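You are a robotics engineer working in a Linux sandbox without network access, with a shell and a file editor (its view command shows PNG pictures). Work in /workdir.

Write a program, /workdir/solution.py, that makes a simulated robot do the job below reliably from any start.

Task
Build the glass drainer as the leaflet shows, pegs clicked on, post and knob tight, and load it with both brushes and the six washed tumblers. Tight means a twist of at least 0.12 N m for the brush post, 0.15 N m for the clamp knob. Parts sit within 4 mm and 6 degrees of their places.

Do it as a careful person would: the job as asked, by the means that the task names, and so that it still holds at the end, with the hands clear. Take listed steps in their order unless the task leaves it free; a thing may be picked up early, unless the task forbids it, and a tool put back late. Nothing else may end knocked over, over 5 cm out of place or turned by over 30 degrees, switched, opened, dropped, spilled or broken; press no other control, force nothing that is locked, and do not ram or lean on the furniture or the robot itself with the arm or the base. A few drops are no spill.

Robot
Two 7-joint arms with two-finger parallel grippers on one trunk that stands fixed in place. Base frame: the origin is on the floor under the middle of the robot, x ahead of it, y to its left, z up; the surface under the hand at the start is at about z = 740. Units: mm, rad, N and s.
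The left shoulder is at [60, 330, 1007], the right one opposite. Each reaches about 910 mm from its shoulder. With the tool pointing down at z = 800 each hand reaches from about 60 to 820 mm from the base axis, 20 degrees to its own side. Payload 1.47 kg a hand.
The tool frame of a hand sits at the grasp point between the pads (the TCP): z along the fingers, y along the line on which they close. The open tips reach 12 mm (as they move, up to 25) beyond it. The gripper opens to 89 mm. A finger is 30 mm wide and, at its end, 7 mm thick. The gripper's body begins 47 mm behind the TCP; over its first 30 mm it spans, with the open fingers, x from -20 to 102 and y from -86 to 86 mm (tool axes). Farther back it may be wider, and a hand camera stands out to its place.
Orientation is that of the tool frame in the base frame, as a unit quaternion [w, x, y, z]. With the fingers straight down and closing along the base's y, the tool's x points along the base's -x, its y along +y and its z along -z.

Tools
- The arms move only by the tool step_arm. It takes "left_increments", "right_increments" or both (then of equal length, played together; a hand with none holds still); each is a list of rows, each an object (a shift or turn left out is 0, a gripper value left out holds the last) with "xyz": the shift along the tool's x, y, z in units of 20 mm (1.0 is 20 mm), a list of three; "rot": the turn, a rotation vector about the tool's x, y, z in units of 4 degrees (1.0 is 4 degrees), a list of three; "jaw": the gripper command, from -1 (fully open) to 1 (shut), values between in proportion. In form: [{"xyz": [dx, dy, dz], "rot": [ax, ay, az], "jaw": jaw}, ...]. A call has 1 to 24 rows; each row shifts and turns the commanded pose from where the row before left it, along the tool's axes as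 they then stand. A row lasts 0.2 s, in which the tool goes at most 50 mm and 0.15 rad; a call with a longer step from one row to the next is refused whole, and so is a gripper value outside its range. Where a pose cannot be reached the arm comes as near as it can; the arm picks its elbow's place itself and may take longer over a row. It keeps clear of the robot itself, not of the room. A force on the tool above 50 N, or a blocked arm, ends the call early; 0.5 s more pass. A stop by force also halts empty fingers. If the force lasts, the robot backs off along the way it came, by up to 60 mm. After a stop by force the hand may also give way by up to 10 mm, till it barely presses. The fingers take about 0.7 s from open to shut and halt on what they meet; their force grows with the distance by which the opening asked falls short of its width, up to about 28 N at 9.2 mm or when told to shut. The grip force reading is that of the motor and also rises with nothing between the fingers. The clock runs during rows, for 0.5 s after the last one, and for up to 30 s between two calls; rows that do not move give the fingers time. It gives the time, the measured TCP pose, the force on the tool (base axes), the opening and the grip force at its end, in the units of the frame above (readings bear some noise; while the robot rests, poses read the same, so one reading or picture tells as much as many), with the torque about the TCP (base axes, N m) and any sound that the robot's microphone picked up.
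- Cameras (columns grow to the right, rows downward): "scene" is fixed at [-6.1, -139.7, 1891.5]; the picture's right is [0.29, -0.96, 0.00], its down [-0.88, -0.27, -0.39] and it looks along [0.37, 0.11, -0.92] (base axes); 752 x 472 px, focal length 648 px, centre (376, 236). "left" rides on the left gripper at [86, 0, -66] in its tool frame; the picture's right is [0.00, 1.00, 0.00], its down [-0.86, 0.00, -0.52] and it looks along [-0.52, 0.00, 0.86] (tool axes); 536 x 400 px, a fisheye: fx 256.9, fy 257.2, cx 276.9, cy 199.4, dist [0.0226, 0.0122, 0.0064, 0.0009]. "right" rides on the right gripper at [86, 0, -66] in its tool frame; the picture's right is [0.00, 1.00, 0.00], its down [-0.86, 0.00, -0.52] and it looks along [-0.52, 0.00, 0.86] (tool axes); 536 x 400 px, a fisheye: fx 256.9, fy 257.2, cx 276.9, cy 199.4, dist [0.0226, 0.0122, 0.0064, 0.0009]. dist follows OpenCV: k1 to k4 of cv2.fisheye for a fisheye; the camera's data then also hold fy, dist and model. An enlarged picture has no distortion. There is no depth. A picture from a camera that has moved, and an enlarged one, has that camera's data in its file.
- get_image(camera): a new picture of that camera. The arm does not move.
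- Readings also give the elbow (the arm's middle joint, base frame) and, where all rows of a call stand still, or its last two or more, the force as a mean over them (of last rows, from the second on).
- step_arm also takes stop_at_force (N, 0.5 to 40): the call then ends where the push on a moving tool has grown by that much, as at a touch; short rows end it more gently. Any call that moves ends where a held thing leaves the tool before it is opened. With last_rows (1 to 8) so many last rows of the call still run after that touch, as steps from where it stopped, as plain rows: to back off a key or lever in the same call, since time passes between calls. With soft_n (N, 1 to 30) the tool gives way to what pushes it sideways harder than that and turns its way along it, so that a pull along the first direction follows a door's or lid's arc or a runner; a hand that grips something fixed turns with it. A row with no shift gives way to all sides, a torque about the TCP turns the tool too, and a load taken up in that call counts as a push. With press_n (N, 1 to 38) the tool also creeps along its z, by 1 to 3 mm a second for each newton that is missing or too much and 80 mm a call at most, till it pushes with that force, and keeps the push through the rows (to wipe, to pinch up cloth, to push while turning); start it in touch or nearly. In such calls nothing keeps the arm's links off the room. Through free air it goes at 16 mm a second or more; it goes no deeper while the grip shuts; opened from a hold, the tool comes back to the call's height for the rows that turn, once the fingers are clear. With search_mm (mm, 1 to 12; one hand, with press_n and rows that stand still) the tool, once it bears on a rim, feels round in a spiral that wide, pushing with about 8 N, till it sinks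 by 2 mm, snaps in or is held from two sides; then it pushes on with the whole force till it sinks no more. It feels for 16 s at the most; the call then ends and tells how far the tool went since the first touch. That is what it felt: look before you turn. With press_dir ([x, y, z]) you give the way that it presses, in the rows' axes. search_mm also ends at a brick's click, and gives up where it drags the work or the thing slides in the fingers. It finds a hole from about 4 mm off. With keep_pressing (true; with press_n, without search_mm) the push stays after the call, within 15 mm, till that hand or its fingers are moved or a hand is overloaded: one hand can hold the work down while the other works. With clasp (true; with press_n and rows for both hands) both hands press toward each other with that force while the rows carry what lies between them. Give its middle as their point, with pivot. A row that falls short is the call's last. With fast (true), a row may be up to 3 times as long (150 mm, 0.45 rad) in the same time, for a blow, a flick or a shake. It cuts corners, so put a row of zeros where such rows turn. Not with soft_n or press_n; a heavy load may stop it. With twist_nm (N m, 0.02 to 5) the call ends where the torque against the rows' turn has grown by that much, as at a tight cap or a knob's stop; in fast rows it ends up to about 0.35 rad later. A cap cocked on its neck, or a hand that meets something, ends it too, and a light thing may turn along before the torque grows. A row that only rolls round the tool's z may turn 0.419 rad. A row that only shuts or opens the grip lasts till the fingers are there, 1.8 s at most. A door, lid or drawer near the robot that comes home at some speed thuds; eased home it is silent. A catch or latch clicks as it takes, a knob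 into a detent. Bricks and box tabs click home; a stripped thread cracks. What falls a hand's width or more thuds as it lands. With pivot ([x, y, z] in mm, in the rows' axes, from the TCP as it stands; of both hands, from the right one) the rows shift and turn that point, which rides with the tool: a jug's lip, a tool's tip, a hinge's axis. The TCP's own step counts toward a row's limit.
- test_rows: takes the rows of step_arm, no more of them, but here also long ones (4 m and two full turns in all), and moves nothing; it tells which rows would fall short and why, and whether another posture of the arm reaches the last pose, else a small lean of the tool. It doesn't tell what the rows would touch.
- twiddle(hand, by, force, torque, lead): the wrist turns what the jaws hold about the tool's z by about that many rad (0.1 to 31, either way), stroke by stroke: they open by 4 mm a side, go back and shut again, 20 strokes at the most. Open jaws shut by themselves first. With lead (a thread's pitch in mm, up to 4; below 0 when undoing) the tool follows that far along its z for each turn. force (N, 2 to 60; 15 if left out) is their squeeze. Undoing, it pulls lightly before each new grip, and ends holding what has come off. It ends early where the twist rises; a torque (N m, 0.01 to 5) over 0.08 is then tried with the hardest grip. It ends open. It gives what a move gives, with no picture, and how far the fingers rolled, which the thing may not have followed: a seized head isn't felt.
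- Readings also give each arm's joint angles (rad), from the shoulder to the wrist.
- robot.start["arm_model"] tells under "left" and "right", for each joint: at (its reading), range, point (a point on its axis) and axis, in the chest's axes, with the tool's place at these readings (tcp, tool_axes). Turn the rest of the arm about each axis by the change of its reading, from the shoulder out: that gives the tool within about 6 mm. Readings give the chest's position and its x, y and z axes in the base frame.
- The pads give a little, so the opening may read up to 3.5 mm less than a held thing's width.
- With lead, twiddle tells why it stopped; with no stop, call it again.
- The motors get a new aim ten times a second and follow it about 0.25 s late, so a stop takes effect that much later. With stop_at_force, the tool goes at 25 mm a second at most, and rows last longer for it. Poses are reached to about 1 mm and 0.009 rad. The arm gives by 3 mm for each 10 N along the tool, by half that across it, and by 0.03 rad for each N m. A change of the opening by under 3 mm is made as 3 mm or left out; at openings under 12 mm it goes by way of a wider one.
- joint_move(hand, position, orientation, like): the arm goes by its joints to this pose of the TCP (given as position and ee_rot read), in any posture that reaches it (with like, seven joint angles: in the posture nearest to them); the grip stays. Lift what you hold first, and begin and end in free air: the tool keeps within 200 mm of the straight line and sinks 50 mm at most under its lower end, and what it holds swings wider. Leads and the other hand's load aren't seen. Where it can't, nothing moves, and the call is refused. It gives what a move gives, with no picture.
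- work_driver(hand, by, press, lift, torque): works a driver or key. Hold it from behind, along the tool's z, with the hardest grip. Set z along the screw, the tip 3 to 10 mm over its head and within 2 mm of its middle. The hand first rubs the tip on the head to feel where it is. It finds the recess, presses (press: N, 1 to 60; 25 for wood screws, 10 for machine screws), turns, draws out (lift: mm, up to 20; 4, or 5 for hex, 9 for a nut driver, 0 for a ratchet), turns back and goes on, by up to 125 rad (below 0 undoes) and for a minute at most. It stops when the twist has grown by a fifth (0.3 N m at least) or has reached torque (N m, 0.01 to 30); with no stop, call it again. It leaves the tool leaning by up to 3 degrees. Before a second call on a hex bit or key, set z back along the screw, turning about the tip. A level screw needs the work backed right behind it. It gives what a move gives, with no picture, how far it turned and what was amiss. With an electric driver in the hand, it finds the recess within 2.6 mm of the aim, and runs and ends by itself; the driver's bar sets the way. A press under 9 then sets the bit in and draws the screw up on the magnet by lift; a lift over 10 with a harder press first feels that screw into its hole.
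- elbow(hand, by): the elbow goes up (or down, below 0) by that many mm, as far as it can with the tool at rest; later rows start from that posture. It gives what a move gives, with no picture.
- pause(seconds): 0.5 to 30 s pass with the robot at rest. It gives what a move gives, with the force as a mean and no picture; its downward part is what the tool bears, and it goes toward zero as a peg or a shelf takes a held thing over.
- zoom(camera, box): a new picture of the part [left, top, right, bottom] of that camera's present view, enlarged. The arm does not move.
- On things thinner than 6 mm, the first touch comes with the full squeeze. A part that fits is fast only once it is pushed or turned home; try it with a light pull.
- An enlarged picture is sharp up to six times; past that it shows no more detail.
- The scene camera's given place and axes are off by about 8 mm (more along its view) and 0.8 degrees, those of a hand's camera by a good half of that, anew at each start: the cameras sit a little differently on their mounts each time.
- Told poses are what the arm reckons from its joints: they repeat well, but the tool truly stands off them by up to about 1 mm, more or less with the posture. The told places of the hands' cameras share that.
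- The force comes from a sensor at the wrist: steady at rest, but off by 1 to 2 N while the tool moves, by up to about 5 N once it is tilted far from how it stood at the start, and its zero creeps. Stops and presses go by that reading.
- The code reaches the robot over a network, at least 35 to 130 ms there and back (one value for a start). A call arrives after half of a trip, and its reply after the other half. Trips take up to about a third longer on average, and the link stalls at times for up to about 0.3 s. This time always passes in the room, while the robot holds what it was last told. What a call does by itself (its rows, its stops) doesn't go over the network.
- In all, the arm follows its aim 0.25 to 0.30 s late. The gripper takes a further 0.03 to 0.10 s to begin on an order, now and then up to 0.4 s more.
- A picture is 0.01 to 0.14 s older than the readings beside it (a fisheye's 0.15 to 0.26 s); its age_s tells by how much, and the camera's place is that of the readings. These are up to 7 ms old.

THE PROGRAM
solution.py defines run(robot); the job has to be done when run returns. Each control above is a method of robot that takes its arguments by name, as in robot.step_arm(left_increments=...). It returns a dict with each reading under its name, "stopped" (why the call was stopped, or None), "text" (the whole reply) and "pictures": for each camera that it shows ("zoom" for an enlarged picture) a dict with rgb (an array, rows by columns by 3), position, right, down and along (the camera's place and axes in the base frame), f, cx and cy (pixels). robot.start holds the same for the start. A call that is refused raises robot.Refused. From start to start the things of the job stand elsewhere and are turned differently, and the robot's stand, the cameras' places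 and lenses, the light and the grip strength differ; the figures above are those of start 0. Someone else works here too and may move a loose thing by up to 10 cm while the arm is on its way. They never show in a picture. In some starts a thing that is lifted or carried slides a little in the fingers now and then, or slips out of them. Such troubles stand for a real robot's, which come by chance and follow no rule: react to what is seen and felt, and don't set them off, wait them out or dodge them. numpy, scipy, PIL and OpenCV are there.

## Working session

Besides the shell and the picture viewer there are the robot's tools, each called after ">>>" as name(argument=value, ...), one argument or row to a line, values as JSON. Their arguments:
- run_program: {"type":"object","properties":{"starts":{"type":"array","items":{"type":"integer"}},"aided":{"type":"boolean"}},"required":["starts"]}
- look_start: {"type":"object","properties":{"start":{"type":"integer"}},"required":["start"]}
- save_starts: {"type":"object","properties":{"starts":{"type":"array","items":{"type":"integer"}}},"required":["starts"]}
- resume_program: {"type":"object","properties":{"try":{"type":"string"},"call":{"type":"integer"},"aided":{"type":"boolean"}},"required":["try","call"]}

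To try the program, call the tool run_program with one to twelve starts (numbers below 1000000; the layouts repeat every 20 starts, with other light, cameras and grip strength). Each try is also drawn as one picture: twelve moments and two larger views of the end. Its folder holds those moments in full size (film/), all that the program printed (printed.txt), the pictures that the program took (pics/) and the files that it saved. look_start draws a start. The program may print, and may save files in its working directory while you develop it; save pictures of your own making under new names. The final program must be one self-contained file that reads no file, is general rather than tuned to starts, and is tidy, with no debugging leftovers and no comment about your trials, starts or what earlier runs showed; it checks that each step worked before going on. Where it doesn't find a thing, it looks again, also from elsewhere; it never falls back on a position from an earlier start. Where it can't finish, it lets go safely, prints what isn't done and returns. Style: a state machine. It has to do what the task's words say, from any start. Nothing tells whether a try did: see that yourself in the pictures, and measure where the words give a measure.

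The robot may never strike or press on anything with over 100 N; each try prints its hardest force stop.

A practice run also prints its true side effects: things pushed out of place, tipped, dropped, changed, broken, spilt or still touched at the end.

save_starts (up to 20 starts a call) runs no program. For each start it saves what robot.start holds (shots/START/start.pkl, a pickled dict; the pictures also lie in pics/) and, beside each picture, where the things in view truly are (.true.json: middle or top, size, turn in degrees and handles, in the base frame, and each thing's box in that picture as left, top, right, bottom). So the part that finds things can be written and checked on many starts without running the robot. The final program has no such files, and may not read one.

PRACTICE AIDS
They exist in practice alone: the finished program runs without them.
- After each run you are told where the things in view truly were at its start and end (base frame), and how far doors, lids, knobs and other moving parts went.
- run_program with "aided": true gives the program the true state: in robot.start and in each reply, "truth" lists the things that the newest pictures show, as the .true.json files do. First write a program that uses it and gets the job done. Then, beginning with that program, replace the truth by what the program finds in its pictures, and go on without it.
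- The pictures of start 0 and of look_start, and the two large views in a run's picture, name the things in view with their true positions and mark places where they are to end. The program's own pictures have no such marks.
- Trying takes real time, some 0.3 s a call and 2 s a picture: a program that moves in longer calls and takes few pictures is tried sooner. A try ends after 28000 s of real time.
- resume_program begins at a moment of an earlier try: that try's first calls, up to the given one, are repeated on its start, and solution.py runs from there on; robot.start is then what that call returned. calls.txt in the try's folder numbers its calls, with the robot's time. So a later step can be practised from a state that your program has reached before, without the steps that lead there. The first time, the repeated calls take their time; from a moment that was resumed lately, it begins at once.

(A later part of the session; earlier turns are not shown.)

```bash
cd /workdir; cat src/h_hand.py
```

```text
# --------------------------------------------------------------------------- hands

IN_GRIP = (6, 6, 0.5, 0.7, 0.7, 6)
THREAD_LEAD = 1.25


@lru_cache(maxsize=None)
def hand_points(opening):
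    """Points over the hand and the margin that each is given; the finger ends are known best."""
    boxes = hand_boxes(opening)
    parts = [box_points(box, 10 if box[2, 1] > 0 else 15) for box in boxes]
    return np.vstack(parts), np.concatenate([np.full(len(part), 0.0 if box[2, 1] > 0 else 4.0)
                                             for part, box in zip(parts, boxes)])


class Hand(Arm):
    """An arm with its camera and its load: a Thing whose pose is in the tool frame."""

    def __init__(self, link, name):
        super().__init__(link, name)
        data = link.robot.start["pictures"][name]
        self.eye = Eye(data, self.pose)
        self.lens = Picture(data, self.eye, self.pose.p, self.opening)
        self.load, self.load_width = None, 0.0
        self.home = Pose([490, 670 * self.side, 1040], downward(40 * DEG * self.side))

    def snap(self, box=None):
        self.link.settle()
        if box is None:
            data = self.link.call("get_image", camera=self.name)["pictures"][self.name]
        else:
            data = self.link.call("zoom", camera=self.name, box=[int(edge) for edge in box])["pictures"]["zoom"]
        picture = Picture(data, self.eye, self.pose.p, self.opening)
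        self.aim = picture.tool
        return picture

    def close_up(self, points):
        """An enlarged picture of these points, which are given in the tool frame."""
        pixels = self.lens.project(self.eye.mount.inverse()(points))
        half = min(np.ptp(pixels, axis=0).max() / 2 + 25, 150)
        middle = np.clip((pixels.min(0) + pixels.max(0)) / 2, half, self.lens.size - half)
        return self.snap(np.r_[middle - half, middle + half])

    @property
    def holds(self):
        return self.load is not None and abs(self.opening - self.load_width) < 4

    @property
    def carried(self):
        return Thing(self.load.kind, self.aim @ self.load.pose)

    def look_at_load(self):
        """Measures how the load lies between the fingers now; it may have slid or swung."""
        picture, kind = self.close_up(self.load.skin), self.load.kind
        pads = picture.tool @ Pose((tip_reach(self.opening) - 10) * Z, np.array([X, Z, -Y]).T)
        for error in (3, 9, 18):
            pose, support = fit_pose(kind, picture.tool @ self.load.pose, [picture], error, IN_GRIP, pads)
            if support > 0.55:
                self.load.pose = picture.tool.inverse() @ pose
                return True
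        return False

    def spin(self, angle):
        """Runs a part along its thread by that angle, or till it gets stiff; returns how far."""
        limit = {"torque": 0.06} if angle > 0 else {}
        reply = self.link.call("twiddle", hand=self.name, by=angle, lead=np.sign(angle) * THREAD_LEAD, force=20, **limit)
        self.aim = self.pose
        return float(reply["fingers rolled"])

    def wrench(self, torque):
        """Grips and turns on in small steps; returns the twist that was reached, which may fall short of the torque."""
        self.link.settle()
        zero, twist, turned = self.reading("moment")[2], 0.0, 0.0
        self.grip(0)
        while twist < torque and turned < 50:
            step = 3.0 if twist < 0.115 else 1.3
            self.play([self.aim @ Pose(R=turn(step * DEG * Z))], still=2)
            twist, turned = self.reading("moment")[2] - zero, turned + step
        return twist


# --------------------------------------------------------------------------- planning

NEVER = np.inf
HOVER, TRAVEL_GAP, ROOMY, ELBOW_ROOM = 25.0, 18.0, 22.0, 90.0
SPREAD, LET_GO = 22.0, 14.0
MOST_LEAN = 63 * DEG
EASY, MOST_TWIST = 100, 1.3
LOW_FIRST, HIGH_FIRST = (40, 65, 90, 115, 140, 165, 195, 230, 285), (150, 195, 230, 285, 115, 80, 40)


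def lean_of(pose):
    return np.arccos(np.clip(-pose.axis[2], -1, 1))


def awkwardness(hand, points):
    """How far (mm) the points lie outside the ring round the shoulder in which the arm works freely, or across the body."""
    ring = np.abs(np.linalg.norm((points - hand.shoulder)[..., :2], axis=-1) - 465) - 115
    return np.maximum(ring, 0) + 0.7 * np.maximum(-hand.side * points[..., 1], 0)


def raises(kind, grip):
    """Whether a part can be stood on the table from this grip; with a pitch below 0 the camera goes down."""
    return -35 * DEG - kind.lean < grip.pitch < MOST_LEAN + kind.lean


def cheapest(options):
    return min(options, key=lambda option: option[0], default=(NEVER, None))


class Take:
    """A way for one hand to take one thing."""

    def __init__(self, hand, thing, grip, pose):
        self.hand, self.thing, self.grip = hand, thing, grip
        self.held = pose.inverse() @ thing.pose
        self.opening = grip.width + SPREAD

    @property
    def pose(self):
        return self.thing.pose @ self.held.inverse()


class Goal:
    """Where the tool lets go of its load: in a slot or, with none, on the table."""

    def __init__(self, pose, held, slot=None):
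        self.part, self.slot = pose @ held, slot
        self.approach = HOVER + (slot.depth if slot else 0)

    def pose(self, held):
        return self.part @ held.inverse()


def rise_over(thing, pose):
    """How far a hand at this pose has to rise to have its finger tips over the thing."""
    return thing.skin[:, 2].max() + HOVER - pose(25 * Z)[2] + 15 * np.sin(lean_of(pose))


class Planner:
    """Chooses hands, grips, places and paths that are in reach and keep clear of everything."""

    def __init__(self, scene, hands):
        self.scene, self.hands, self.spoilt, self.crowded = scene, hands, [], []
        self.things, self.bounds, self.robot = [], None, {}

    def refresh(self):
        self.things = self.scene.things
        self.bounds = np.array([thing.bounds for thing in self.things]).reshape(-1, 2, 3)
        for hand, other in zip(self.hands, self.hands[::-1]):
            centres, radii = other.chain.spheres(other.posture(other.home)[0])
            bases = [level(arm.shoulder, z) for arm in (hand, other) for z in (780, 860, 940)]
            self.robot[hand] = (np.vstack([centres, other.home(-70 * Z), bases]),
                                np.r_[radii + 20, 130, np.full(3, 75), np.full(3, 100)])

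    def gaps(self, hand, points, margins):
        """The room between some spheres and the table, the robot and each thing."""
        lows, highs = (np.ascontiguousarray(points.T) + sign * (margins + ROOMY) for sign in (-1, 1))
        low, high = lows.min(1), highs.max(1)
        centres, radii = self.robot[hand]
        near = np.linalg.norm(np.clip(centres, low, high) - centres, axis=1) < radii
        gaps = np.full(2 + len(self.things), ROOMY)
        gaps[-1] = low[2] + ROOMY - self.scene.table
        gaps[-2] = (cdist(centres[near], points) - radii[near, None] - margins).min(initial=ROOMY)
        for i in np.flatnonzero(np.all((self.bounds[:, 0] < high) & (self.bounds[:, 1] > low), axis=1)):
            near = np.all((self.bounds[i, 0, :, None] < highs) & (self.bounds[i, 1, :, None] > lows), axis=0)
            if near.any():
                gaps[i] = (self.things[i].distance(points[near]) - margins[near]).min()
        return gaps

    def arm_gaps(self, hand, joints):
        centres, radii = hand.chain.spheres(joints)
        return self.gaps(hand, centres[4:], radii[4:])

    def rate(self, hand, pose, opening, rise):
        """The cost of having the hand at this pose and of going straight up from it."""
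        if norm(pose(-200 * Z) - hand.shoulder) > 790:
            return NEVER
        points, margins = hand_points(round(opening))
        gaps = self.gaps(hand, pose(points), margins)
        if gaps.min() < 1.2:
            return NEVER
        joints, slack = hand.posture(pose)
        if slack > 0.1:
            slack = min(slack, hand.chain.follow(joints, [pose.shifted(rise * Z)])[1])
        if slack < 0.1:
            return NEVER
        gaps = np.min([gaps, self.arm_gaps(hand, joints), self.gaps(hand, pose(points) + rise / 2 * Z, margins)], axis=0)
        if gaps.min() < 1.2:
            return NEVER
        spoilt = sum(who is hand and norm(bad.p - pose.p) < 80 and norm(turn_vector(bad.R.T @ pose.R)) < 0.5
                     for who, bad in self.spoilt)
        return ((np.maximum(ROOMY - gaps, 0) ** 2).sum() / 12 + 80 * max(0.55 - slack, 0) + 2 * abs(joints[6])
                + 4 * abs(joints[4]) + 60 * max(0.3 - joints[5], 0) + 0.4 * lean_of(pose) / DEG + 0.1 * awkwardness(hand, pose.p) + 60 * spoilt)

    def grasp(self, thing, grip, spin):
        """The tool's pose for a grip, drawn back so that the finger tips stay off the ground."""
        pose = thing.pose @ spin @ grip.pose
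        if lean_of(pose) > MOST_LEAN or abs(pose.R[2, 1]) > 0.3:
            return None
        lowest = min(pose(hand_points(round(width))[0][hand_points(round(width))[1] == 0])[:, 2].min()
                     for width in (grip.width, grip.width + SPREAD))
        back = max(0, self.scene.ground(thing.middle) + 2 - lowest) / -pose.axis[2]
        return pose.shifted(-back * pose.axis) if back < grip.bite - 1 else None

    def take(self, hand, thing, grip):
        """The cost and the best way of taking the thing with that hand and grip."""
        poses = [self.grasp(thing, grip, spin) for spin in thing.kind.spins]
        cost, pose = cheapest((self.rate(hand, pose, grip.width + SPREAD, rise_over(thing, pose)), pose)
                              for pose in poses if pose)
        return cost + grip.risk, pose and Take(hand, thing, grip, pose)

    def allows(self, take):
        self.refresh()
        return self.rate(take.hand, take.pose, take.opening, rise_over(take.thing, take.pose)) < NEVER

    def takes(self, thing, grips):
        takes = [self.take(hand, thing, grip) for hand in self.hands for grip in grips]
        return sorted([option for option in takes if option[0] < NEVER], key=lambda option: option[0])

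    def into_slot(self, hand, held, width, slot):
        """The cost and goal of fitting a part that is held like this."""
        poses = [self.scene.seat(slot) @ spin @ held.inverse() for spin in slot.kind.spins]
        cost, pose = cheapest((self.rate(hand, pose, width + LET_GO, slot.depth + HOVER), pose)
                              for pose in poses if lean_of(pose) < slot.kind.tilt + 2.5 * DEG)
        return cost, pose and Goal(pose, held, slot)

    def finish_costs(self, slot):
        """What it costs each hand to fit a part that it finds standing."""
        plain = [grip for grip in slot.kind.grips if 0 <= grip.pitch <= min(slot.kind.tilt, 31 * DEG)]
        return {hand: min(self.into_slot(hand, grip.pose.inverse(), grip.width, slot)[0] for grip in plain)
                for hand in self.hands}

    def free_spots(self, thing, room, onward):
        """Places on the table with that much room, best first; onward gives each hand's cost of going on from one."""
        cells = Chart([], self.scene.table, TABLE_LOW, TABLE_HIGH, 35).cells.reshape(-1, 3)
        cells = cells[self.scene.open_ground(cells) & (self.scene.inset(cells) > room + 30)]
        for crowded in self.crowded:
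            cells = cells[crowded.distance(cells) > room + ELBOW_ROOM + 20]
        free = np.min([other.distance(cells + z * Z) for other in self.things if other is not thing for z in (10, 30)], axis=0)
        costs = np.min([cost + 0.4 * awkwardness(hand, cells) for hand, cost in onward.items()], axis=0)
        costs += 0.02 * np.linalg.norm(cells - thing.pose.p, axis=1) + 0.4 * np.maximum(room + 55 - free, 0)
        return [(costs[i], cells[i]) for i in np.argsort(costs) if free[i] > room + 20 and costs[i] < NEVER]

    def onto_table(self, hand, thing, held, width, finish, standing):
        """The cost and goal of setting a part down, standing or lying, where it is better to be had."""
        kind, pitch = thing.kind, np.arctan2(held.axis[0], -held.axis[2])
        lying = np.sign(pitch) * np.arccos(np.clip(kind.rests[-1].axis[2] / np.hypot(*held.axis[::2]), -1, 1))
        tip = np.clip(pitch, -kind.lean, kind.lean) if standing else lying
        if abs(pitch - tip) > MOST_LEAN or (abs(held.axis[1]) > 0.2 if standing else kind.rests[-1].axis[2] > 0.9):
            return NEVER, None
        skin = held(kind.shape.skin) @ downward(0, pitch - tip).T
        middle = (skin.min(0) + skin.max(0)) / 2
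        offset, room = -level(middle, skin[:, 2].min()), np.hypot(*(skin - middle).T[:2]).max()
        onward = {other: cost + 12 * (other is not hand) for other, cost in finish.items()} if standing else {hand: 0}
        options = []
        for cost, spot in self.free_spots(thing, room, onward)[:90]:
            if len(options) == 3:
                break
            poses = [Pose(spot + turn(side * Z) @ offset, downward(side, pitch - tip)) for side in np.arange(0, 360, 20) * DEG]
            rated = [(self.rate(hand, pose, width + SPREAD, 2 * HOVER), pose) for pose in poses]
            if not standing:
                rated = [(here + self.raising_cost(hand, self.scene.settled(kind, pose @ held)), pose)
                         for here, pose in rated if here < NEVER]
            here, pose = cheapest(rated)
            if here < NEVER:
                options.append((cost + here, Goal(pose, held)))
        return cheapest(options)

    def raising_cost(self, hand, thing):
        return min(self.take(hand, thing, grip)[0] for grip in thing.kind.grips if raises(thing.kind, grip))

    def direct(self, thing, slot):
        """The cheapest take that leads straight into the slot; pitched grips are tried as far as they may be cheaper."""
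        best = NEVER, None, None
        for grip in thing.kind.grips:
            if abs(grip.pitch) <= thing.kind.tilt and best[0] > 15 + abs(grip.pitch) / DEG:
                for cost, take in self.takes(thing, [grip]):
                    more, goal = self.into_slot(take.hand, take.held, grip.width, slot)
                    best = cheapest([best, (cost + more, take, goal)])
        return best

    def staged(self, thing, finish, standing):
        """The cheapest take that leads to a better place on the table."""
        options = []
        grips = [grip for grip in thing.kind.grips if raises(thing.kind, grip) or not standing]
        for cost, take in self.takes(thing, grips):
            if len(options) < 2:
                more, goal = self.onto_table(take.hand, thing, take.held, take.grip.width, finish, standing)
                options += [(cost + more, take, goal)] if goal else []
        return cheapest(options)

    def fetch(self, things, slot):
        """The cost, take and goal that bring one of the things into the slot, or else nearer to it."""
        best = NEVER, None
        for thing in things:
            best = cheapest([best, self.direct(thing, slot)])
            if best[0] < EASY:
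                return best
        finish = self.finish_costs(slot)
        for standing in (True, False):
            for thing in things if standing or best[0] == NEVER else ():
                cost, *option = self.staged(thing, finish, standing)
                best = cheapest([best, (cost + 30, *option)])
                if best[0] < 2 * EASY:
                    return best
        return best

    def aside(self, thing):
        """The cost, take and goal that get a thing out of the way."""
        anywhere = dict.fromkeys(self.hands, 0)
        standing = self.staged(thing, anywhere, True)
        return standing if standing[0] < NEVER else self.staged(thing, anywhere, False)

    def ways(self, slot):
        """What may be done next for the slot, the most pressing first: clear the tray, fetch a part, make room round one."""
        loose, self.crowded = self.scene.loose, []
        for thing in loose:
            if self.scene.ground(thing.middle) > self.scene.table:
                yield self.fetch([thing], slot) if thing.kind is slot.kind else self.aside(thing)
        parts = [thing for thing in loose if thing.kind is slot.kind]
        parts.sort(key=lambda thing: min(awkwardness(hand, thing.pose.p) + 0.1 * norm(thing.pose.p - hand.shoulder)
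                                         for hand in self.hands) - 1000 * thing.upright)
        yield self.fetch(parts, slot)
        pairs = [(part.distance(other.skin).min(), part, other) for part in parts for other in loose if other not in parts]
        for gap, part, neighbour in sorted(pairs, key=lambda pair: pair[0]):
            if gap < ELBOW_ROOM:
                self.crowded = [part]
                yield self.aside(neighbour)

    def plan(self, slot):
        self.refresh()
        for cost, *take_and_goal in self.ways(slot):
            if cost < NEVER:
                return take_and_goal
        raise Setback(f"no {slot.kind.name} is to be had")

    def new_goal(self, hand, slot, fit):
        """Where to go with the load as it is held now; fit tells whether it may go into the slot."""
        self.refresh()
        held, width = hand.load.pose, hand.load_width
        goal = self.into_slot(hand, held, width, slot)[1] if fit and hand.load.kind is slot.kind else None
        for standing in (True, False):
            goal = goal or self.onto_table(hand, hand.carried, held, width, self.finish_costs(slot), standing)[1]
        if not goal:
            raise Setback(f"there is no place for the {hand.load.kind.name}")
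        return goal

    def viewpoint(self, hand, target, distance, side, pitch=0.0):
        """A pose that looks at the target, swung toward the shoulder as far as the reach needs."""
        self.refresh()
        R = downward(side, pitch)
        away = -R @ (hand.eye.told.R @ [0, -0.14, 0.99] * distance + hand.eye.told.p)
        for angle in range(0, 50, 10):
            swung = turn(angle * DEG * unit(cross(Z, hand.shoulder - target)))
            pose = Pose(target + swung @ away, swung @ R)
            if self.rate(hand, pose, FULL_OPENING, 0) < 45:
                return pose
        return None

    def path(self, hand, goal, opening):
        """A way to the goal (up, across and down) that keeps hand, load and arm clear and, if it can, the arm untwisted.

        A load goes low, so that it does not fall far if it slips; an empty hand goes over all loose parts.
        """
        self.refresh()
        points, margins = hand_points(round(opening))
        if hand.load:
            points, margins = np.vstack([points, hand.load.skin]), np.r_[margins, np.zeros(len(hand.load.skin))]
        beacons = ((hand.aim.p + goal.p) / 2, goal), (hand.aim.p, hand.aim), (goal.p, goal)
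        detours = [[Pose(level(hand.shoulder + radius * unit(flat(beacon - hand.shoulder)), min(hand.aim.p[2], goal.p[2])),
                         downward(bearing(like.R[:, 1]) + np.pi / 2))] for beacon, like in beacons for radius in (560, 430)]
        ways = []
        for detour in [[]] + detours:
            tours = (self.tour(hand, [self.lifted(hand, pose, points, rise) for pose in (hand.aim, *detour, goal)],
                               goal, points, margins) for rise in (LOW_FIRST if hand.load else HIGH_FIRST))
            ways += islice(filter(None, tours), 1)
            if ways and ways[-1][0] < MOST_TWIST:
                break
        if not ways:
            raise Setback(f"there is no way for the {hand.name} hand")
        return cheapest(ways)[1]

    def lifted(self, hand, pose, points, rise):
        """The pose with these points that high over the table, or as high as the arm reaches."""
        lifts = np.arange(self.scene.table + rise - pose(points)[:, 2].min(), 0, -20)
        return next((high for high in (pose.shifted(lift * Z) for lift in lifts) if hand.posture(high)[1] > 0.15), pose)

    def tour(self, hand, stops, goal, points, margins):
        """The arm's twist at the end and the poses through the stops; only the climb and the descent may be tight."""
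        poses, joints, across = [], hand.joints, []
        for leg, (start, end) in enumerate(zip([hand.aim] + stops, stops + [goal])):
            if norm(end.p - start.p) > 0.1 or norm(end.R - start.R) > 1e-3:
                route, track, slack = hand.route(start, joints, end, step=36 if hand.load else ROW_MM)
                if slack < min(0.05, hand.chain.slack(hand.joints) - 0.02):
                    return None
                across += zip([start] + route, route, track) if 0 < leg < len(stops) else []
                poses, joints = poses + route + [end], track[-1]
        for before, after, posture in across:
            gaps = [self.gaps(hand, cloud, margins) for cloud in (before(points), (before(points) + after(points)) / 2)]
            *things, robot, table = np.min(gaps + [self.arm_gaps(hand, posture) + 6], axis=0)
            if min([table] + things) < TRAVEL_GAP or robot < 0:
                return None
        return hand.twist(joints, goal), poses or [goal]
```

```bash
cd /workdir; cat src/g_scene.py src/e_finding.py
```

```text
# --------------------------------------------------------------------------- what stands on the table

TABLE_LOW, TABLE_HIGH = (130, -700), (1060, 700)
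POST_SHOULDER = THREAD + 105.5 * Z
HOLES = [Pose([x, 0, PLATE.shape.length - 84]) for x, _ in PLATE.shape.holes]
ON_TRAY = (1.5, 1.5, 0.5, 0.01, 0.01, 0.4)
SURE = 0.55


class Slot:
    """A place in the drainer. The part goes down into it by depth, and has found it once it is within catch.

    A filled slot is fast if its part is clicked on or clamped, and doubted if its part was not seen there.
    """

    def __init__(self, kind, place, depth, catch):
        self.kind, self.place, self.depth, self.catch = kind, place, depth, catch
        self.filled = self.fast = self.doubted = False


def leaflet_steps():
    """The slots in the tray's frame, in the order of the leaflet."""
    plate = Pose(POST_SHOULDER, turn(np.pi / 2 * Z))
    return ([Slot(PEG, Pose(stud), 13, 11) for stud in STUDS]
            + [Slot(CUP, Pose(ring), 4, 3.2) for ring in RINGS]
            + [Slot(POST, Pose(THREAD), 15, 11), Slot(PLATE, plate, 20, 6),
               Slot(KNOB, Pose(POST_SHOULDER + PLATE.shape.length * Z), 13, 11.5)]
            + [Slot(BRUSH, plate @ hole, 84, 8) for hole in HOLES]
            + [Slot(GREEN if stud[1] > 0 else CLEAR, Pose(stud), 57, 6) for stud in STUDS])


def half_turned(pose):
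    return pose @ Pose(R=turn(np.pi * Z))


def ring_support(tray, pictures):
    outline = joined(*[circle(level(ring, 14), radius) for ring in RINGS for radius in (25.7, 22.7)])
    return sum(Sight(picture, lambda x: picture.camera.inverse() @ tray, lambda eye: outline, None,
                     picture.hidden).support(None) for picture in pictures)


def stands_on(thing, other):
    if {thing.kind.shape, other.kind.shape} == {TUMBLER_SHAPE, PEG_SHAPE} and thing.upright and other.upright:
        return False
    return other.distance(level(thing.middle, other.pose.p[2]) + np.outer(np.arange(-20, 130, 4), Z)).min() < 3


def candidates_in(chart, wanted, freedom):
    things = [thing for kind, count in wanted.items() if count for rest in kind.rests
              for thing in chart.candidates(kind, rest, count + 3) if thing.score > 0.25]
    for thing in things:
        thing.pose, thing.support = fit_pose(thing.kind, thing.pose, chart.pictures, 12 if thing.kind is PLATE else 8, freedom)
    return things


def sift(candidates, wanted, known):
    """The best candidates that do not stand in one another; wanted gives the number for each kind."""
    found = []
    for thing in sorted(candidates, key=lambda thing: -thing.score * thing.support):
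        if (thing.support > 0.3 and thing.score * thing.support > 0.16 and sum(other.kind is thing.kind for other in found) < wanted[thing.kind]
                and not any(stands_on(thing, other) or stands_on(other, thing) for other in known + found)):
            found.append(thing)
    return found


class Scene:
    """What is known of the table, the drainer and the loose parts."""

    def __init__(self, table):
        self.table, self.border = table, None
        self.tray = self.leaflet = None
        self.blocks, self.rails, self.loose = [], [], []
        self.slots = leaflet_steps()

    def seat(self, slot):
        return self.tray.pose @ slot.place

    @property
    def fitted(self):
        return [Thing(slot.kind, self.seat(slot)) for slot in self.slots if slot.filled]

    @property
    def wanted(self):
        return Counter(slot.kind for slot in self.slots if not slot.filled)

    def slots_for(self, *kinds):
        return [slot for slot in self.slots if slot.kind in kinds]

    @property
    def things(self):
        return [thing for thing in (self.tray, self.leaflet) if thing] + self.blocks + self.rails + self.loose + self.fitted

    def inset(self, points):
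        """How far within the table's border the points lie."""
        inward = unit(cross(Z, np.roll(self.border, -1, axis=0) - self.border))
        return (points @ inward.T - (self.border * inward).sum(1)).min(-1)

    def ground(self, point):
        return self.table + FLOOR * (self.tray.kind.shape.covers(self.tray.pose.inverse()(point)))

    def settled(self, kind, pose):
        """The thing as it comes to rest on the table when it is let go in this pose."""
        side = bearing(pose.R[:, 0] if kind is PLATE else pose.axis)
        return Thing(kind, Pose(level(pose.p, self.table), turn(side * Z)) @ kind.rests[0 if pose.axis[2] > 0.8 else -1])

    def spot_tray(self, pictures):
        found = Chart(pictures, self.table, TABLE_LOW, TABLE_HIGH, 8).candidates(TRAY, Pose(), 1)
        if not found:
            raise Setback("the tray is not in sight")
        return found[0].pose

    def adopt_tray(self, pose, pictures):
        """Takes the tray's pose, with its x toward the end that has the rings."""
        self.tray = Thing(TRAY, max(pose, half_turned(pose), key=lambda end: ring_support(end, pictures)))
        self.table = pose.p[2]

    def track_tray(self, pictures, errors=(3, 15)):
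        """Brings the tray's pose up to date; tells whether it was seen near its last place."""
        fast = [slot for slot in self.slots_for(PEG, PLATE) if slot.fast]
        rims = [picture.without(self.fitted + self.loose) for picture in pictures]
        others = [Thing(slot.kind, self.seat(slot)) for slot in self.slots if slot.filled and slot not in fast]
        views = [picture.without(others) for picture in pictures]
        riders = [(slot.kind, slot.place, view) for slot in fast for view in views]
        for error in errors:
            pose, support = fit_pose(TRAY, self.tray.pose.at_height(self.table), rims, error, ON_TRAY, riders=riders)
            if support > 0.6:
                self.tray.pose = pose
                return True
        return False

    def refind_tray(self, pictures):
        if not self.track_tray(pictures):
            pose = self.spot_tray(pictures)
            self.tray.pose = max(pose, half_turned(pose), key=lambda end: end.R[:, 0] @ self.tray.pose.R[:, 0])
            if not self.track_tray(pictures, (20,)):
                raise Setback("the tray's outline is not to be made out")

    def find_leaflet(self, pictures):
        chart = Chart(pictures, self.table, TABLE_LOW, TABLE_HIGH, 8)
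        self.border = chart.table_border()
        chart.allowed = (self.inset(chart.cells) > 0) & (self.tray.distance(chart.cells) > 10) & (chart.votes("table", 0) < 0.1)
        found = chart.candidates(LEAFLET, Pose(), 3)
        for thing in found:
            facing = thing.pose if thing.pose.R[:, 1] @ thing.pose.p > 0 else half_turned(thing.pose)
            thing.pose, thing.support = fit_pose(LEAFLET, facing, pictures, 20)
        if not any(thing.support > 0.4 for thing in found):
            raise Setback("the leaflet is not in sight")
        self.leaflet = max(found, key=lambda thing: thing.support)

    def open_ground(self, points):
        """Whether the points lie on the table and not under or behind the leaflet."""
        local = self.leaflet.pose.inverse()(points)
        return (self.inset(points) > 0) & ((np.abs(local[..., 0]) > Tent.HALF[0]) | (local[..., 1] < Tent.FRONT[1]))

    def search(self, pictures, wanted, known, low=TABLE_LOW, high=TABLE_HIGH, step=4):
        """Finds loose things on the table and, if some are still missing, on the tray's floor."""
        pictures, found = [picture.without([self.leaflet]) for picture in pictures], []
        for rise in (0, FLOOR):
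            chart = Chart(pictures, self.table + rise, low, high, step)
            chart.allowed = self.open_ground(chart.cells) & (self.ground(chart.cells) == self.table + rise)
            missing = {kind: count - sum(thing.kind is kind for thing in found) for kind, count in wanted.items()}
            candidates = candidates_in(chart, missing, ASKEW if rise else ON_TOP)
            candidates = [thing for thing in candidates if thing.support > SURE or not self.by_tray(thing)]
            blocks = sift([thing for thing in candidates if thing.kind is BLOCK], missing, known)
            posts = self.posts_in(blocks, pictures) if missing.get(POST) else []
            missing[POST] = missing.get(POST, 0) - len(posts)
            found += blocks + posts + sift([thing for thing in candidates if thing.kind is not BLOCK], missing,
                                           known + found + blocks)
        return found

    def by_tray(self, thing):
        return self.tray.distance(level(thing.middle, self.table)) < 30

    def strays(self, pictures, found):
        """What is still missing may have fallen on the drainer, and may hang or lean there in any way."""
        spots = self.tray.pose(np.mgrid[-184:185:8, -104:105:8, FLOOR:FLOOR + 1].reshape(3, -1).T)
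        rims = [Thing(RIM, self.tray.pose @ Pose(point, turn(bearing(tangent) * Z)))
                for point, tangent in zip(*rectangle(*2 * TRAY.shape.half[:2] - 7, 0, 30))]
        strays = []
        for kind in (self.wanted - Counter(thing.kind for thing in found)).elements():
            if isinstance(kind.shape, Solid):
                known = self.fitted + found + strays
                stray = trawl(kind, [picture.without(known + rims, 2) for picture in pictures], spots)
                strays += [stray] if stray.support > SURE else []
        return strays

    @staticmethod
    def posts_in(blocks, pictures):
        fits = [fit_pose(POST, block.pose @ Pose([x, 0, 5.6]), pictures, 3) for block in blocks for x in (-60, 0, 60)]
        return [Thing(POST, pose, 1.0, support) for pose, support in sorted(fits, key=lambda fit: -fit[1])[:1]
                if support > 0.42]

    def take_stock(self, pictures, close=()):
        """Finds afresh all that is not yet in the drainer; close are pictures of the drainer from nearby."""
        if not self.leaflet:
            self.find_leaflet(pictures)
        doubted = [slot for slot in self.slots if slot.doubted]
        for slot in doubted:
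            slot.filled = False
        found = self.search([*pictures, *close], {BLOCK: 1, **self.wanted}, self.fitted)
        found += self.strays([*close, *pictures[2:4]], found) if close else []
        self.blocks = [thing for thing in found if thing.kind is BLOCK] or self.blocks
        self.loose = [thing for thing in found if thing.kind is not BLOCK]
        for slot in doubted:
            seated = [thing for thing in self.loose if thing.kind is slot.kind and norm(thing.pose.p - self.seat(slot).p) < 4]
            self.loose = [thing for thing in self.loose if thing not in seated]
            slot.filled = bool(seated) or sum(thing.kind is slot.kind for thing in self.loose) < self.wanted[slot.kind]
            slot.doubted = slot.filled and not seated
        for thing in self.loose:
            self.note_rails(thing)

    def note_rails(self, thing):
        if thing.kind is PLATE and thing.pose.p[2] > self.ground(thing.pose.p) + 6:
            self.rails = [Thing(RAIL, thing.pose @ Pose(x * X)) for x in (-27.5, 27.5)]

    def note_plate(self, pose):
        """The plate is clamped in this pose; the brushes go where its holes really are."""
        plate, *brushes = self.slots_for(PLATE, BRUSH)
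        plate.place, plate.fast = self.tray.pose.inverse() @ pose, True
        for slot, hole in zip(brushes, HOLES):
            slot.place = plate.place @ hole


# --------------------------------------------------------------------------- finding things

class Thing:
    def __init__(self, kind, pose, score=0.0, support=0.0):
        self.kind, self.pose, self.score, self.support = kind, pose, score, support

    @property
    def middle(self):
        return self.pose(self.kind.shape.length / 2 * Z)

    @property
    def upright(self):
        return self.pose.axis[2] > 0.9

    @property
    def skin(self):
        return self.pose(self.kind.shape.skin)

    @property
    def bounds(self):
        return self.skin.min(0) - 2, self.skin.max(0) + 6

    def distance(self, points):
        return self.kind.shape.distance((points - self.pose.p) @ self.pose.R)


ON_TOP, ASKEW = (20, 20, 0.01, 0.01, 0.01, 15), (20, 20, 3, 5, 5, 15)


def fit_pose(kind, pose, pictures, error=8.0, freedom=ON_TOP, frame=None, riders=()):
    """Lays the outline on the pictures' edges, from a pose that is off by up to error (mm); gives pose and support.

    The thing is shifted along the frame's first two axes and turned about the third. The freedom tells how far it may
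    go along and about each of the three (mm, degrees). Riders are parts that are fixed to it: kind, place and picture.
    """
    frame = frame or Pose(pose(kind.shape.length / 2 * Z))
    local = frame.inverse() @ pose

    def nudged(x):
        return frame @ Pose(x[:3], turn(x[3:] * DEG)) @ local

    sights, scales = [], []
    for part, place, picture in [(kind, Pose(), picture) for picture in pictures] + list(riders):
        points, tangents = part.shape.outline((pose @ place).inverse()(picture.camera.p))
        sight = Sight(picture, lambda x, camera=picture.camera.inverse(): camera @ nudged(x),
                      lambda eye, outline=(place(points), tangents @ place.R.T): outline, part.tint, picture.hidden)
        points = sight.trace(np.zeros(6), 4)[0]
        if len(points) > 10:
            sights.append(sight)
            scales.append(picture.focal[0] / np.linalg.norm(pose(points) - picture.camera.p, axis=1).min())
    if not sights:
        return pose, 0.0
    span = np.linspace(-error, error, 2 * min(12, int(error * max(scales) / 1.3) + 1) + 1)
    shifts = np.stack(np.meshgrid(span, span, [0]), -1).reshape(-1, 3)
    lever = np.hypot(*local(kind.shape.skin).T[:2]).max()
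    symmetric = isinstance(kind.shape, Solid) and abs(local.axis[2]) > 0.99
    angles = np.zeros(1) if symmetric else np.linspace(-error, error, len(span) // 2 | 1) / lever / DEG
    contrast = np.array([sum(scale ** 2 * sight.contrast(np.r_[np.zeros(5), angle], shifts @ frame.R.T @ sight.picture.camera.R)
                             for sight, scale in zip(sights, scales)) for angle in angles])
    contrast *= 1 - 0.05 * ((shifts ** 2).sum(1) + (angles[:, None] * DEG * lever) ** 2) / error ** 2
    angle, shift = np.unravel_index(contrast.argmax(), contrast.shape)
    x = fit(np.r_[shifts[shift], 0, 0, angles[angle]], sights, np.geomspace(max(3.0, 3 * max(scales)), 2.0, 4),
            freedom, np.zeros(6))
    supports = [sight.support(x, max(1.2, 0.8 * scale)) for sight, scale in zip(sights, scales)]
    return nudged(x), float(np.average(supports, weights=np.square(scales)))


def trawl(kind, pictures, spots):
    """Tries the outline of a round part in every attitude over the spots, ever more finely; returns the best fit."""
    shape, chance = kind.shape, np.random.default_rng(0)
    heights = np.linspace(1, -1, 120)
    axes = np.array([np.sqrt(1 - z * z) * heading(2.4 * i) + z * Z for i, z in enumerate(heights)])
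    feet, axes = np.repeat(spots + 3 * Z, len(axes), 0), np.tile(axes, (len(spots), 1))
    for slack, keep in ((5, 2500), (3, 1000), (2, 500), (1, 1)):
        middles = feet + np.outer(shape.depth(axes), Z)
        scores = sum(np.concatenate([
            picture.edge_evidence(*shape.sketch(picture.camera.inverse()(middles[part]), axes[part] @ picture.camera.R), slack).mean(1)
            for part in np.array_split(np.arange(len(axes)), len(axes) // 30000 + 1)]) for picture in pictures)
        best = np.repeat(np.argsort(-scores)[:keep], 12)
        pose = Pose(middles[best[0]] - axes[best[0]] * shape.length / 2, turn(swing(Z, axes[best[0]])))
        feet = feet[best] + 0.6 * slack * chance.normal(size=(len(best), 3))
        axes = unit(axes[best] + 1.2 * slack / max(shape.length, 50) * chance.normal(size=(len(best), 3)))
    pose, support = fit_pose(kind, pose, pictures, 3, ASKEW)
    return Thing(kind, pose, 1.0, support)


def correlate(layers, stencils, yaws):
    """For each yaw: the sum over the layers of their correlation with the turned stencils."""
    (rows, columns), size = layers[0].shape, len(stencils[0])
    shape, middle = [fft.next_fast_len(n + size, True) for n in (rows, columns)], size // 2
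    spectra = fft.rfft2(np.float32(layers), shape)
    for yaw in yaws:
        turning = cv2.getRotationMatrix2D((middle, middle), yaw / DEG + 180, 1)
        turned = np.float32([cv2.warpAffine(stencil, turning, (size, size)) for stencil in stencils])
        yield fft.irfft2((spectra * fft.rfft2(turned, shape)).sum(0), shape)[middle:middle + rows, middle:middle + columns]


class Chart:
    """A grid over the table on which the pictures vote for colours, level by level."""

    LEVELS = 0, 5, 10, 15, 20, 30, 40, 50, 60, 75, 85, 100, 115

    def __init__(self, pictures, table, low, high, step):
        self.pictures, self.step, self.allowed = pictures, step, True
        self.cells = np.stack(np.meshgrid(np.arange(low[0], high[0], step), np.arange(low[1], high[1], step), [table],
                                          indexing="ij"), -1)[:, :, 0]
        self.views, self.tallies = {}, {}

    def view(self, height):
        if height not in self.views:
            self.views[height] = []
            for picture in self.pictures:
                rays = self.cells + height * Z - picture.camera.p
                pixels = picture.project(rays @ picture.camera.R).astype(np.float32)
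                nearness = 400 * rays[..., 2] / (rays ** 2).sum(-1)
                weight = picture.inside(pixels) * (1 - sample(picture.hidden, pixels)) * nearness ** 2
                self.views[height].append((picture, pixels, weight.astype(np.float32)))
        return self.views[height]

    def votes(self, colour, height):
        if (colour, height) not in self.tallies:
            view = self.view(height)
            total = sum(weight * sample(picture.colours[colour], pixels) for picture, pixels, weight in view)
            self.tallies[colour, height] = total / (sum(weight for _, _, weight in view) + 0.01)
        return self.tallies[colour, height] * self.allowed

    def stencils(self, kind, rest, skin):
        """For some levels: weights that count the colour inside the thing, and against it in a band around it."""
        low, high = skin[:, 2].min(), skin[:, 2].max()
        shares = (0.12, 0.37, 0.63, 0.88) if isinstance(kind.shape, Solid) else (0.3, 0.9)
        heights = sorted({min(self.LEVELS, key=lambda z: abs(low + share * (high - low) - z)) for share in shares})
        count = int((np.hypot(*skin.T[:2]).max() + 14) / self.step)
        span = self.step * np.arange(-count, count + 1)
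        points = np.stack(np.meshgrid(span, span, heights, indexing="ij"), -1)
        distance = kind.painted.distance((points - rest.p) @ rest.R)
        inside, band = ramp(distance, 1, -2), ramp(distance, 2, 5) * ramp(distance, 13, 9)
        return dict(zip(heights, np.moveaxis(inside / inside.sum() - 0.7 * band / band.sum(), -1, 0)))

    def candidates(self, kind, rest, count):
        """The best places for a thing that rests in this way."""
        skin = rest(kind.painted.skin)
        stencils = self.stencils(kind, rest, skin)
        whole = np.pi if isinstance(kind.painted, Slab) else 2 * np.pi * (abs(rest.axis[2]) < 0.99)
        yaws = np.linspace(0, whole, 1 + int(whole * np.hypot(*skin.T[:2]).max() / 12), endpoint=False)
        layers = [self.votes(kind.colour, height) for height in stencils]
        scores = np.array(list(correlate(layers, list(stencils.values()), yaws)))
        best = scores.max(0)
        peaks = np.argwhere((best == ndimage.maximum_filter(best, int(28 / self.step) | 1)) & (best > 0.15))
        return [Thing(kind, Pose(self.cells[i, j], turn(yaws[scores[:, i, j].argmax()] * Z)) @ rest, best[i, j])
                for i, j in sorted(peaks, key=lambda cell: -best[tuple(cell)])[:count]]

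    def table_border(self):
        """The corners of the table's outline, anticlockwise."""
        labels, _ = ndimage.label(ndimage.binary_opening(self.votes("table", 0) > 0.6, iterations=2))
        cells = np.argwhere((labels > 0) & (np.bincount(labels.ravel())[labels] > (80 / self.step) ** 2))
        return self.cells[tuple(cv2.convexHull(cells)[:, 0].T)]
```

```bash
cd /workdir; cat src/j_job.py src/f_calibration.py
```

```text
# --------------------------------------------------------------------------- the job

SURVEY_VIEWS = ((350, 290, 1080, 0, 3), (480, 220, 1080, 0, 35), (700, 380, 1070, 20, 32), (430, 500, 1060, 80, 20))
TRAY_VIEWS = ((80, 0), (-80, 10))
WIDE_BOX = (120, 20, 434, 334)
TORQUES = {POST: 0.25, KNOB: 0.22}
TABLE_HEIGHT = 740.0
MOST_SETBACKS, MOST_TAKES = 9, 70


class Job:
    """A state machine: each state is a method that returns the next state, or raises Setback."""

    def __init__(self, robot):
        self.link = Link(robot)
        self.hands = [Hand(self.link, name) for name in ("left", "right")]
        self.scene = Scene(TABLE_HEIGHT)
        self.planner = Planner(self.scene, self.hands)
        self.hand, self.slot, self.take, self.goal = self.hands[0], None, None, None
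        self.setbacks = self.takes = self.surveys = self.inspections = 0

    def run(self):
        state = self.survey
        while state:
            try:
                state = state()
            except Setback as setback:
                print(f"setback in {state.__name__}: {setback}")
                self.setbacks += 1
                state = None if state == self.finish else self.recover if self.setbacks < 2 * MOST_SETBACKS else self.finish
        missing = [f"{count} x {kind.name}" for kind, count in self.scene.wanted.items()]
        missing += [f"{slot.kind.name} (not seen in its place)" for slot in self.scene.slots if slot.doubted]
        print("not done: " + ", ".join(missing) if missing else "done")

    # ---- moves that several states use

    def travel(self, hand, goal, opening=None):
        try:
            hand.go(self.planner.path(hand, goal, max(opening or 0, hand.opening)), opening)
        except Setback:
            if not hand.load or hand.holds:
                self.planner.spoilt.append((hand, goal))
            raise

    def park(self, hand):
        """Brings the hand home; by the joints if there is no straight way or the arm is twisted."""
        if norm(hand.aim.p - hand.home.p) > 5:
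            try:
                self.travel(hand, hand.home)
            except Setback:
                hand.play(line(hand.aim, hand.aim.at_height(hand.home.p[2])))
        if norm(hand.aim.p - hand.home.p) > 5 or hand.twist(hand.joints, hand.aim) > 0.4:
            hand.unwind(hand.home)

    def views(self, hand, target, distance):
        """Pictures of the target, from one side after another."""
        side = bearing(hand.aim.R[:, 0])
        for more in (0, 100, -100, 180):
            pose = self.planner.viewpoint(hand, target, distance, side + more * DEG, 10 * DEG)
            if pose:
                self.travel(hand, pose, FULL_OPENING)
                yield hand.snap()

    def look_round(self):
        """Pictures of the whole table by both hands, from somewhat other places each time."""
        pictures, aside = [], 30 * np.sin(2.0 * self.surveys)
        self.surveys += 1
        for hand in self.hands:
            self.park(hand)
        for x, y, z, side, pitch in SURVEY_VIEWS:
            paths = {hand: line(hand.aim, Pose([x, hand.side * (y + aside), z], downward(hand.side * side * DEG, pitch * DEG)))
                     for hand in self.hands}
            play_together(self.link, paths, dict.fromkeys(self.hands, FULL_OPENING))
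            pictures += [hand.snap() for hand in self.hands]
        play_together(self.link, {hand: line(hand.aim, hand.home) for hand in self.hands})
        return pictures

    def calibrate(self, pictures):
        """Finds how the cameras sit and where the tray is; returns the close pictures of it."""
        for hand in self.hands:
            hand.eye.learn_table([picture for picture in pictures if picture.eye is hand.eye][1])
        rough, close, trays = self.scene.spot_tray(pictures), [], []
        for hand in self.hands:
            own = []
            for side, pitch in TRAY_VIEWS:
                self.travel(hand, self.planner.viewpoint(hand, rough.p, 400, hand.side * side * DEG, pitch * DEG) or hand.aim)
                own.append(hand.snap(WIDE_BOX))
            self.park(hand)
            tray, support = calibrate(own, rough)
            if support < 0.7:
                raise Setback(f"the {hand.name} camera does not make out the tray and the fingers")
            close, trays = close + own, trays + [tray]
        self.scene.adopt_tray(Pose((trays[0].p + trays[1].p) / 2, trays[0].R), close)
        return close

    def sight_of(self, slot, picture, error=4):
        """Where the picture shows the slot's part, how far that is from its place (mm) and how clearly."""
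        seat = self.scene.seat(slot)
        pose, support = fit_pose(slot.kind, seat, [picture], error)
        ends = np.outer([-1, 1], 54 * X * (slot.kind is PLATE))
        return pose, np.linalg.norm(pose(ends) - seat(ends), axis=1).max(), support

    def sees_in_place(self, slot, picture):
        _, offset, support = self.sight_of(slot, picture)
        return support > 0.35 and offset < 3

    def drainer_views(self, target, distance=300):
        return (picture for picture in self.views(self.hand, target, distance) if self.scene.track_tray([picture]))

    def rise(self, height):
        """Goes straight up; the last few millimetres do not matter."""
        hand, goal = self.hand, self.hand.aim.shifted(height * Z)
        if hand.play(line(hand.aim, goal, step=25))["stopped"] or norm(hand.aim.p - goal.p) > HOVER / 2:
            raise Setback(f"the {hand.name} hand does not come up")

    def let_go(self, opening, thing):
        hand = self.hand
        hand.grip(opening)
        hand.load = None
        self.rise(rise_over(thing, hand.aim))

    def put_away(self):
        """Lowers what is still held until it bears, and opens the fingers."""
        hand = self.hand
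        if hand.holds:
            hand.feel_down(hand.carried.skin[:, 2].min() - self.scene.table + 3)
        if hand.load:
            hand.grip(hand.load_width + LET_GO)
            hand.load = None

    # ---- states

    def survey(self):
        pictures = self.look_round()
        if self.scene.tray:
            self.scene.refind_tray(pictures)
        else:
            pictures += self.calibrate(pictures)
        self.scene.take_stock(pictures)
        return self.scour if len(self.scene.loose) < self.scene.wanted.total() else self.choose

    def scour(self):
        """Something is missing: looks again from other places, and closely at the drainer."""
        self.scene.take_stock(self.look_round(), list(self.drainer_views(self.scene.tray.pose.p)))
        return self.choose

    def choose(self):
        """Takes up the leaflet's next step, and plans how to get a part there."""
        self.slot = next((slot for slot in self.scene.slots if not slot.filled), None)
        self.takes += 1
        if self.takes > MOST_TAKES or self.setbacks >= MOST_SETBACKS:
            return self.finish
        if not self.slot:
            return self.inspect
        self.take, self.goal = self.planner.plan(self.slot)
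        if self.take.hand is not self.hand or self.hand.twist(self.hand.joints, self.hand.aim) > 0.9:
            self.park(self.hand)
        self.hand = self.take.hand
        return self.approach

    def approach(self):
        """Hovers over the part and looks whether it is still there."""
        hand, take, thing = self.hand, self.take, self.take.thing
        self.travel(hand, take.pose.shifted(rise_over(thing, take.pose) * Z), take.opening)
        pose, support = fit_pose(thing.kind, thing.pose, [hand.snap()], 10)
        if support < 0.45:
            return self.relocate
        shift, thing.pose = norm(pose.p - thing.pose.p), pose
        self.scene.note_rails(thing)
        return self.choose if shift > 3 and not self.planner.allows(take) else self.pick

    def pick(self):
        hand, take, thing = self.hand, self.take, self.take.thing
        rise = rise_over(thing, take.pose)
        hand.move(take.pose.shifted((rise - HOVER / 2) * Z))
        touched = hand.feel_down(rise - HOVER / 2, step=5) > 2.5
        if touched or abs(hand.grip(0) - take.grip.width) > take.grip.play:
            print(f"missed the {thing.kind.name}")
            self.planner.spoilt.append((hand, take.pose))
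            hand.grip(take.opening)
            self.rise(rise)
            return self.relocate
        self.scene.loose.remove(thing)
        hand.load, hand.load_width = Thing(thing.kind, hand.pose.inverse() @ thing.pose), hand.opening
        return self.carry

    def relocate(self):
        """Looks for a part that is not where it was, in the neighbourhood first."""
        scene, thing = self.scene, self.take.thing
        print(f"looking for the {thing.kind.name} again")
        scene.loose = [other for other in scene.loose if other is not thing]
        for picture in islice(self.views(self.hand, thing.middle, 300), 2):
            found = scene.search([picture], {thing.kind: 1}, scene.loose + scene.fitted + scene.blocks,
                                 thing.pose.p - 160, thing.pose.p + 160, 3)
            if found and found[0].support > 0.45:
                scene.loose += found
                return self.choose
        return self.survey

    def carry(self):
        """Brings the load over its goal and measures there how it lies in the fingers."""
        hand, goal = self.hand, self.goal
        self.travel(hand, goal.pose(hand.load.pose).shifted(goal.approach * Z))
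        before = hand.load.pose
        hand.look_at_load()
        if not hand.holds:
            raise Setback(f"the {hand.load.kind.name} has slipped out")
        if norm(swing(before.axis, hand.load.pose.axis)) > 5 * DEG or norm(hand.load.pose.p - before.p) > 6:
            print(f"the {hand.load.kind.name} has slid in the fingers")
            self.goal = self.planner.new_goal(hand, self.slot, bool(goal.slot))
            return self.carry
        return self.insert if goal.slot else self.set_down

    def set_down(self):
        hand, kind = self.hand, self.hand.load.kind
        hand.move(self.goal.pose(hand.load.pose).shifted(10 * Z))
        if hand.feel_down(12, force=3, step=3) > 9 or not hand.holds:
            raise Setback(f"the {kind.name} did not reach the table")
        thing = self.scene.settled(kind, hand.pose @ hand.load.pose)
        self.scene.loose.append(thing)
        self.let_go(hand.load_width + SPREAD, thing)
        return self.choose

    def insert(self):
        """Lines the load up with its slot as the camera sees it now, and lowers it in; feels round about if it bears."""
        hand, slot, scene = self.hand, self.slot, self.scene
        picture, before = hand.snap().without([hand.carried]), scene.seat(slot)
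        if not scene.track_tray([picture]):
            raise Setback("the tray is not where it was")
        self.goal.part = scene.seat(slot) @ before.inverse() @ self.goal.part
        seated, self.link.snaps = self.goal.pose(hand.load.pose), 0
        ring = [(1.6 + self.setbacks % 2) * heading(angle) for angle in np.array([0, 180, 60, 240, 120, 300]) * DEG]
        for offset, height in [(0 * Z, slot.depth + 14)] + [(spot, slot.depth + 4) for spot in ring]:
            hand.move(seated.shifted(offset + height * Z), step=15)
            hand.feel_down(height + 4)
            hand.press_down(5, 4)
            gap = hand.pose.p[2] - seated.p[2]
            if hand.holds and gap < slot.catch:
                return self.click if slot.kind is PEG else self.tighten if slot.kind in TORQUES else self.release
            if not hand.holds or gap > slot.depth + 3:
                break
            hand.move(hand.aim.shifted(4 * Z))
        raise Setback(f"the {slot.kind.name} did not go in")

    def click(self):
        hand = self.hand
        for force in (18, 24, 30):
            if not self.link.snaps:
                hand.press_down(force, 7)
        if not self.link.snaps and not (hand.look_at_load() and hand.carried.pose.p[2] < self.goal.part.p[2] + 2.5):
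            raise Setback("the peg did not click")
        self.slot.fast = True
        return self.release

    def tighten(self):
        """Runs the part down its thread with the tool on its axis, and then turns it tight against the measured twist."""
        hand, kind = self.hand, self.slot.kind
        seat = (hand.pose @ hand.load.pose).p
        upright = Pose(seat, downward(bearing(hand.aim.R[:, 0]))).shifted(kind.grips[0].pose.p)
        if norm(flat(upright.p - hand.aim.p)) > 1.2 or upright.p[2] > hand.aim.p[2] + 2 or lean_of(hand.aim) > 1.5 * DEG:
            hand.grip(hand.load_width + 8)
            hand.move(upright, step=10)
        rolled = 0.0
        for _ in range(3):
            stretch = hand.spin(31)
            rolled += stretch
            if stretch < 27 and rolled < 10:
                break
            twist = hand.wrench(TORQUES[kind]) if stretch < 27 else 0
            if twist >= TORQUES[kind]:
                print(f"{kind.name} tightened to {twist:.2f} N m")
                self.slot.fast = True
                return self.release
        hand.spin(-min(rolled + 4, 31))
        hand.grip(0)
        raise Setback(f"the {kind.name} does not run down its thread")

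    def release(self):
        hand, slot = self.hand, self.slot
        slot.filled, slot.doubted = True, not slot.fast
        self.let_go(hand.load_width + LET_GO, Thing(slot.kind, self.scene.seat(slot)))
        if not slot.fast:
            return self.check
        self.setbacks = 0
        return self.gauge_plate if slot.kind is KNOB else self.choose

    def check(self):
        """Looks whether the part sits in its place; one that is seen beside it is taken again."""
        slot, astray = self.slot, []
        for picture in self.drainer_views(self.scene.seat(slot).p):
            if self.sees_in_place(slot, picture):
                slot.doubted, self.setbacks = False, 0
                return self.choose
            pose, offset, support = self.sight_of(slot, picture, 12)
            astray += [pose] if support > 0.6 and offset > 3 else []
            if len(astray) > 1 and norm(astray[-1].p - astray[-2].p) < 3:
                print(f"the {slot.kind.name} sits beside its place")
                slot.filled = slot.doubted = False
                self.setbacks += 1
                self.scene.loose.append(Thing(slot.kind, pose))
                return self.choose
        raise Setback(f"the {slot.kind.name} is not seen in its place")

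    def gauge_plate(self):
        """Measures how the knob has left the plate."""
        plate, = self.scene.slots_for(PLATE)
        for picture in self.drainer_views(self.scene.seat(plate).p):
            pose, offset, support = self.sight_of(plate, picture, 10)
            if support > 0.55:
                print(f"the plate's holes are {offset:.1f} mm off their places")
                self.scene.note_plate(pose)
                break
        return self.choose

    def inspect(self):
        """A last look at what is only loaded; whatever is not seen is looked for on the table."""
        unseen = self.scene.slots_for(BRUSH, GREEN, CLEAR)
        for picture in self.drainer_views(self.scene.tray.pose.p, 380):
            unseen = [slot for slot in unseen if not self.sees_in_place(slot, picture)]
            if not unseen:
                break
        for slot in self.scene.slots_for(BRUSH, GREEN, CLEAR):
            slot.doubted = slot in unseen
        self.inspections += 1
        return self.survey if unseen and self.inspections < 2 else self.finish

    def recover(self):
        """With a load still in hand, tries again or sets it down; else has another look at everything."""
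        hand = self.hand
        hand.aim = hand.pose
        if hand.holds and self.setbacks < MOST_SETBACKS + 3:
            self.rise(HOVER)
            self.goal = self.planner.new_goal(hand, self.slot, self.setbacks % 3 > 0 and self.setbacks < MOST_SETBACKS)
            return self.carry
        self.put_away()
        return self.survey if self.setbacks < MOST_SETBACKS else self.finish

    def finish(self):
        self.put_away()
        for hand in self.hands:
            self.park(hand)


def run(robot):
    Job(robot).run()


# --------------------------------------------------------------------------- calibration

def finger_sight(picture, mount):
    outline = finger_outline(picture.opening)
    return Sight(picture, lambda x: mount(x).inverse(), lambda eye: outline, DARK)


def rough_mount(pictures):
    """The camera's shift on the hand that puts the fingers' outline on the most edges."""
    span = np.arange(-16, 16.1, 1.0)
    shifts = np.stack(np.meshgrid(span, span, 1.25 * span[::2], indexing="ij"), -1).reshape(-1, 3)
    score = np.zeros(len(shifts))
    for picture in pictures:
        told = picture.eye.told
        points, _, normals = finger_sight(picture, lambda x: told).trace(None, 0)
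        pixels = picture.project(told.inverse()(points) - shifts[:, None])
        shade = np.log(picture.rgb.mean(2) + 5)
        contrast = sample(shade, pixels + 3 * normals) - sample(shade, pixels - 3 * normals)
        score += np.clip(contrast, -0.6, 0.6).sum(1)
    return told.R @ shifts[np.argmax(score)]


def calibrate(pictures, tray):
    """Finds how one camera sits from its pictures of the fingers and the tray; returns the tray's pose and the fit."""
    eye = pictures[0].eye

    def tray_at(x):
        return Pose(tray.p + x[6:9], turn(x[9] * DEG * Z) @ tray.R)

    fingers = [finger_sight(picture, eye.corrected) for picture in pictures]
    rims = [Sight(picture, lambda x, tool=picture.tool: (tool @ eye.corrected(x)).inverse() @ tray_at(x),
                  TRAY.shape.outline, BRIGHT) for picture in pictures]
    spread = [8, 8, 8, 0.7, 0.7, 0.7, 30, 30, 30, 10]
    x = fit(np.r_[rough_mount(pictures), np.zeros(7)], fingers, (5, 3), [8, 8, 8] + [0.02] * 7)
    x = fit(x, rims, (24, 16, 10), [0.01] * 3 + [0.3] * 3 + spread[6:])
    x = fit(x, fingers + rims, (8, 5, 3, 2.5), spread, np.zeros(10))
    eye.mount = eye.corrected(x)
    return tray_at(x), min(np.mean([sight.support(x) for sight in sights]) for sights in (fingers, rims))
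```

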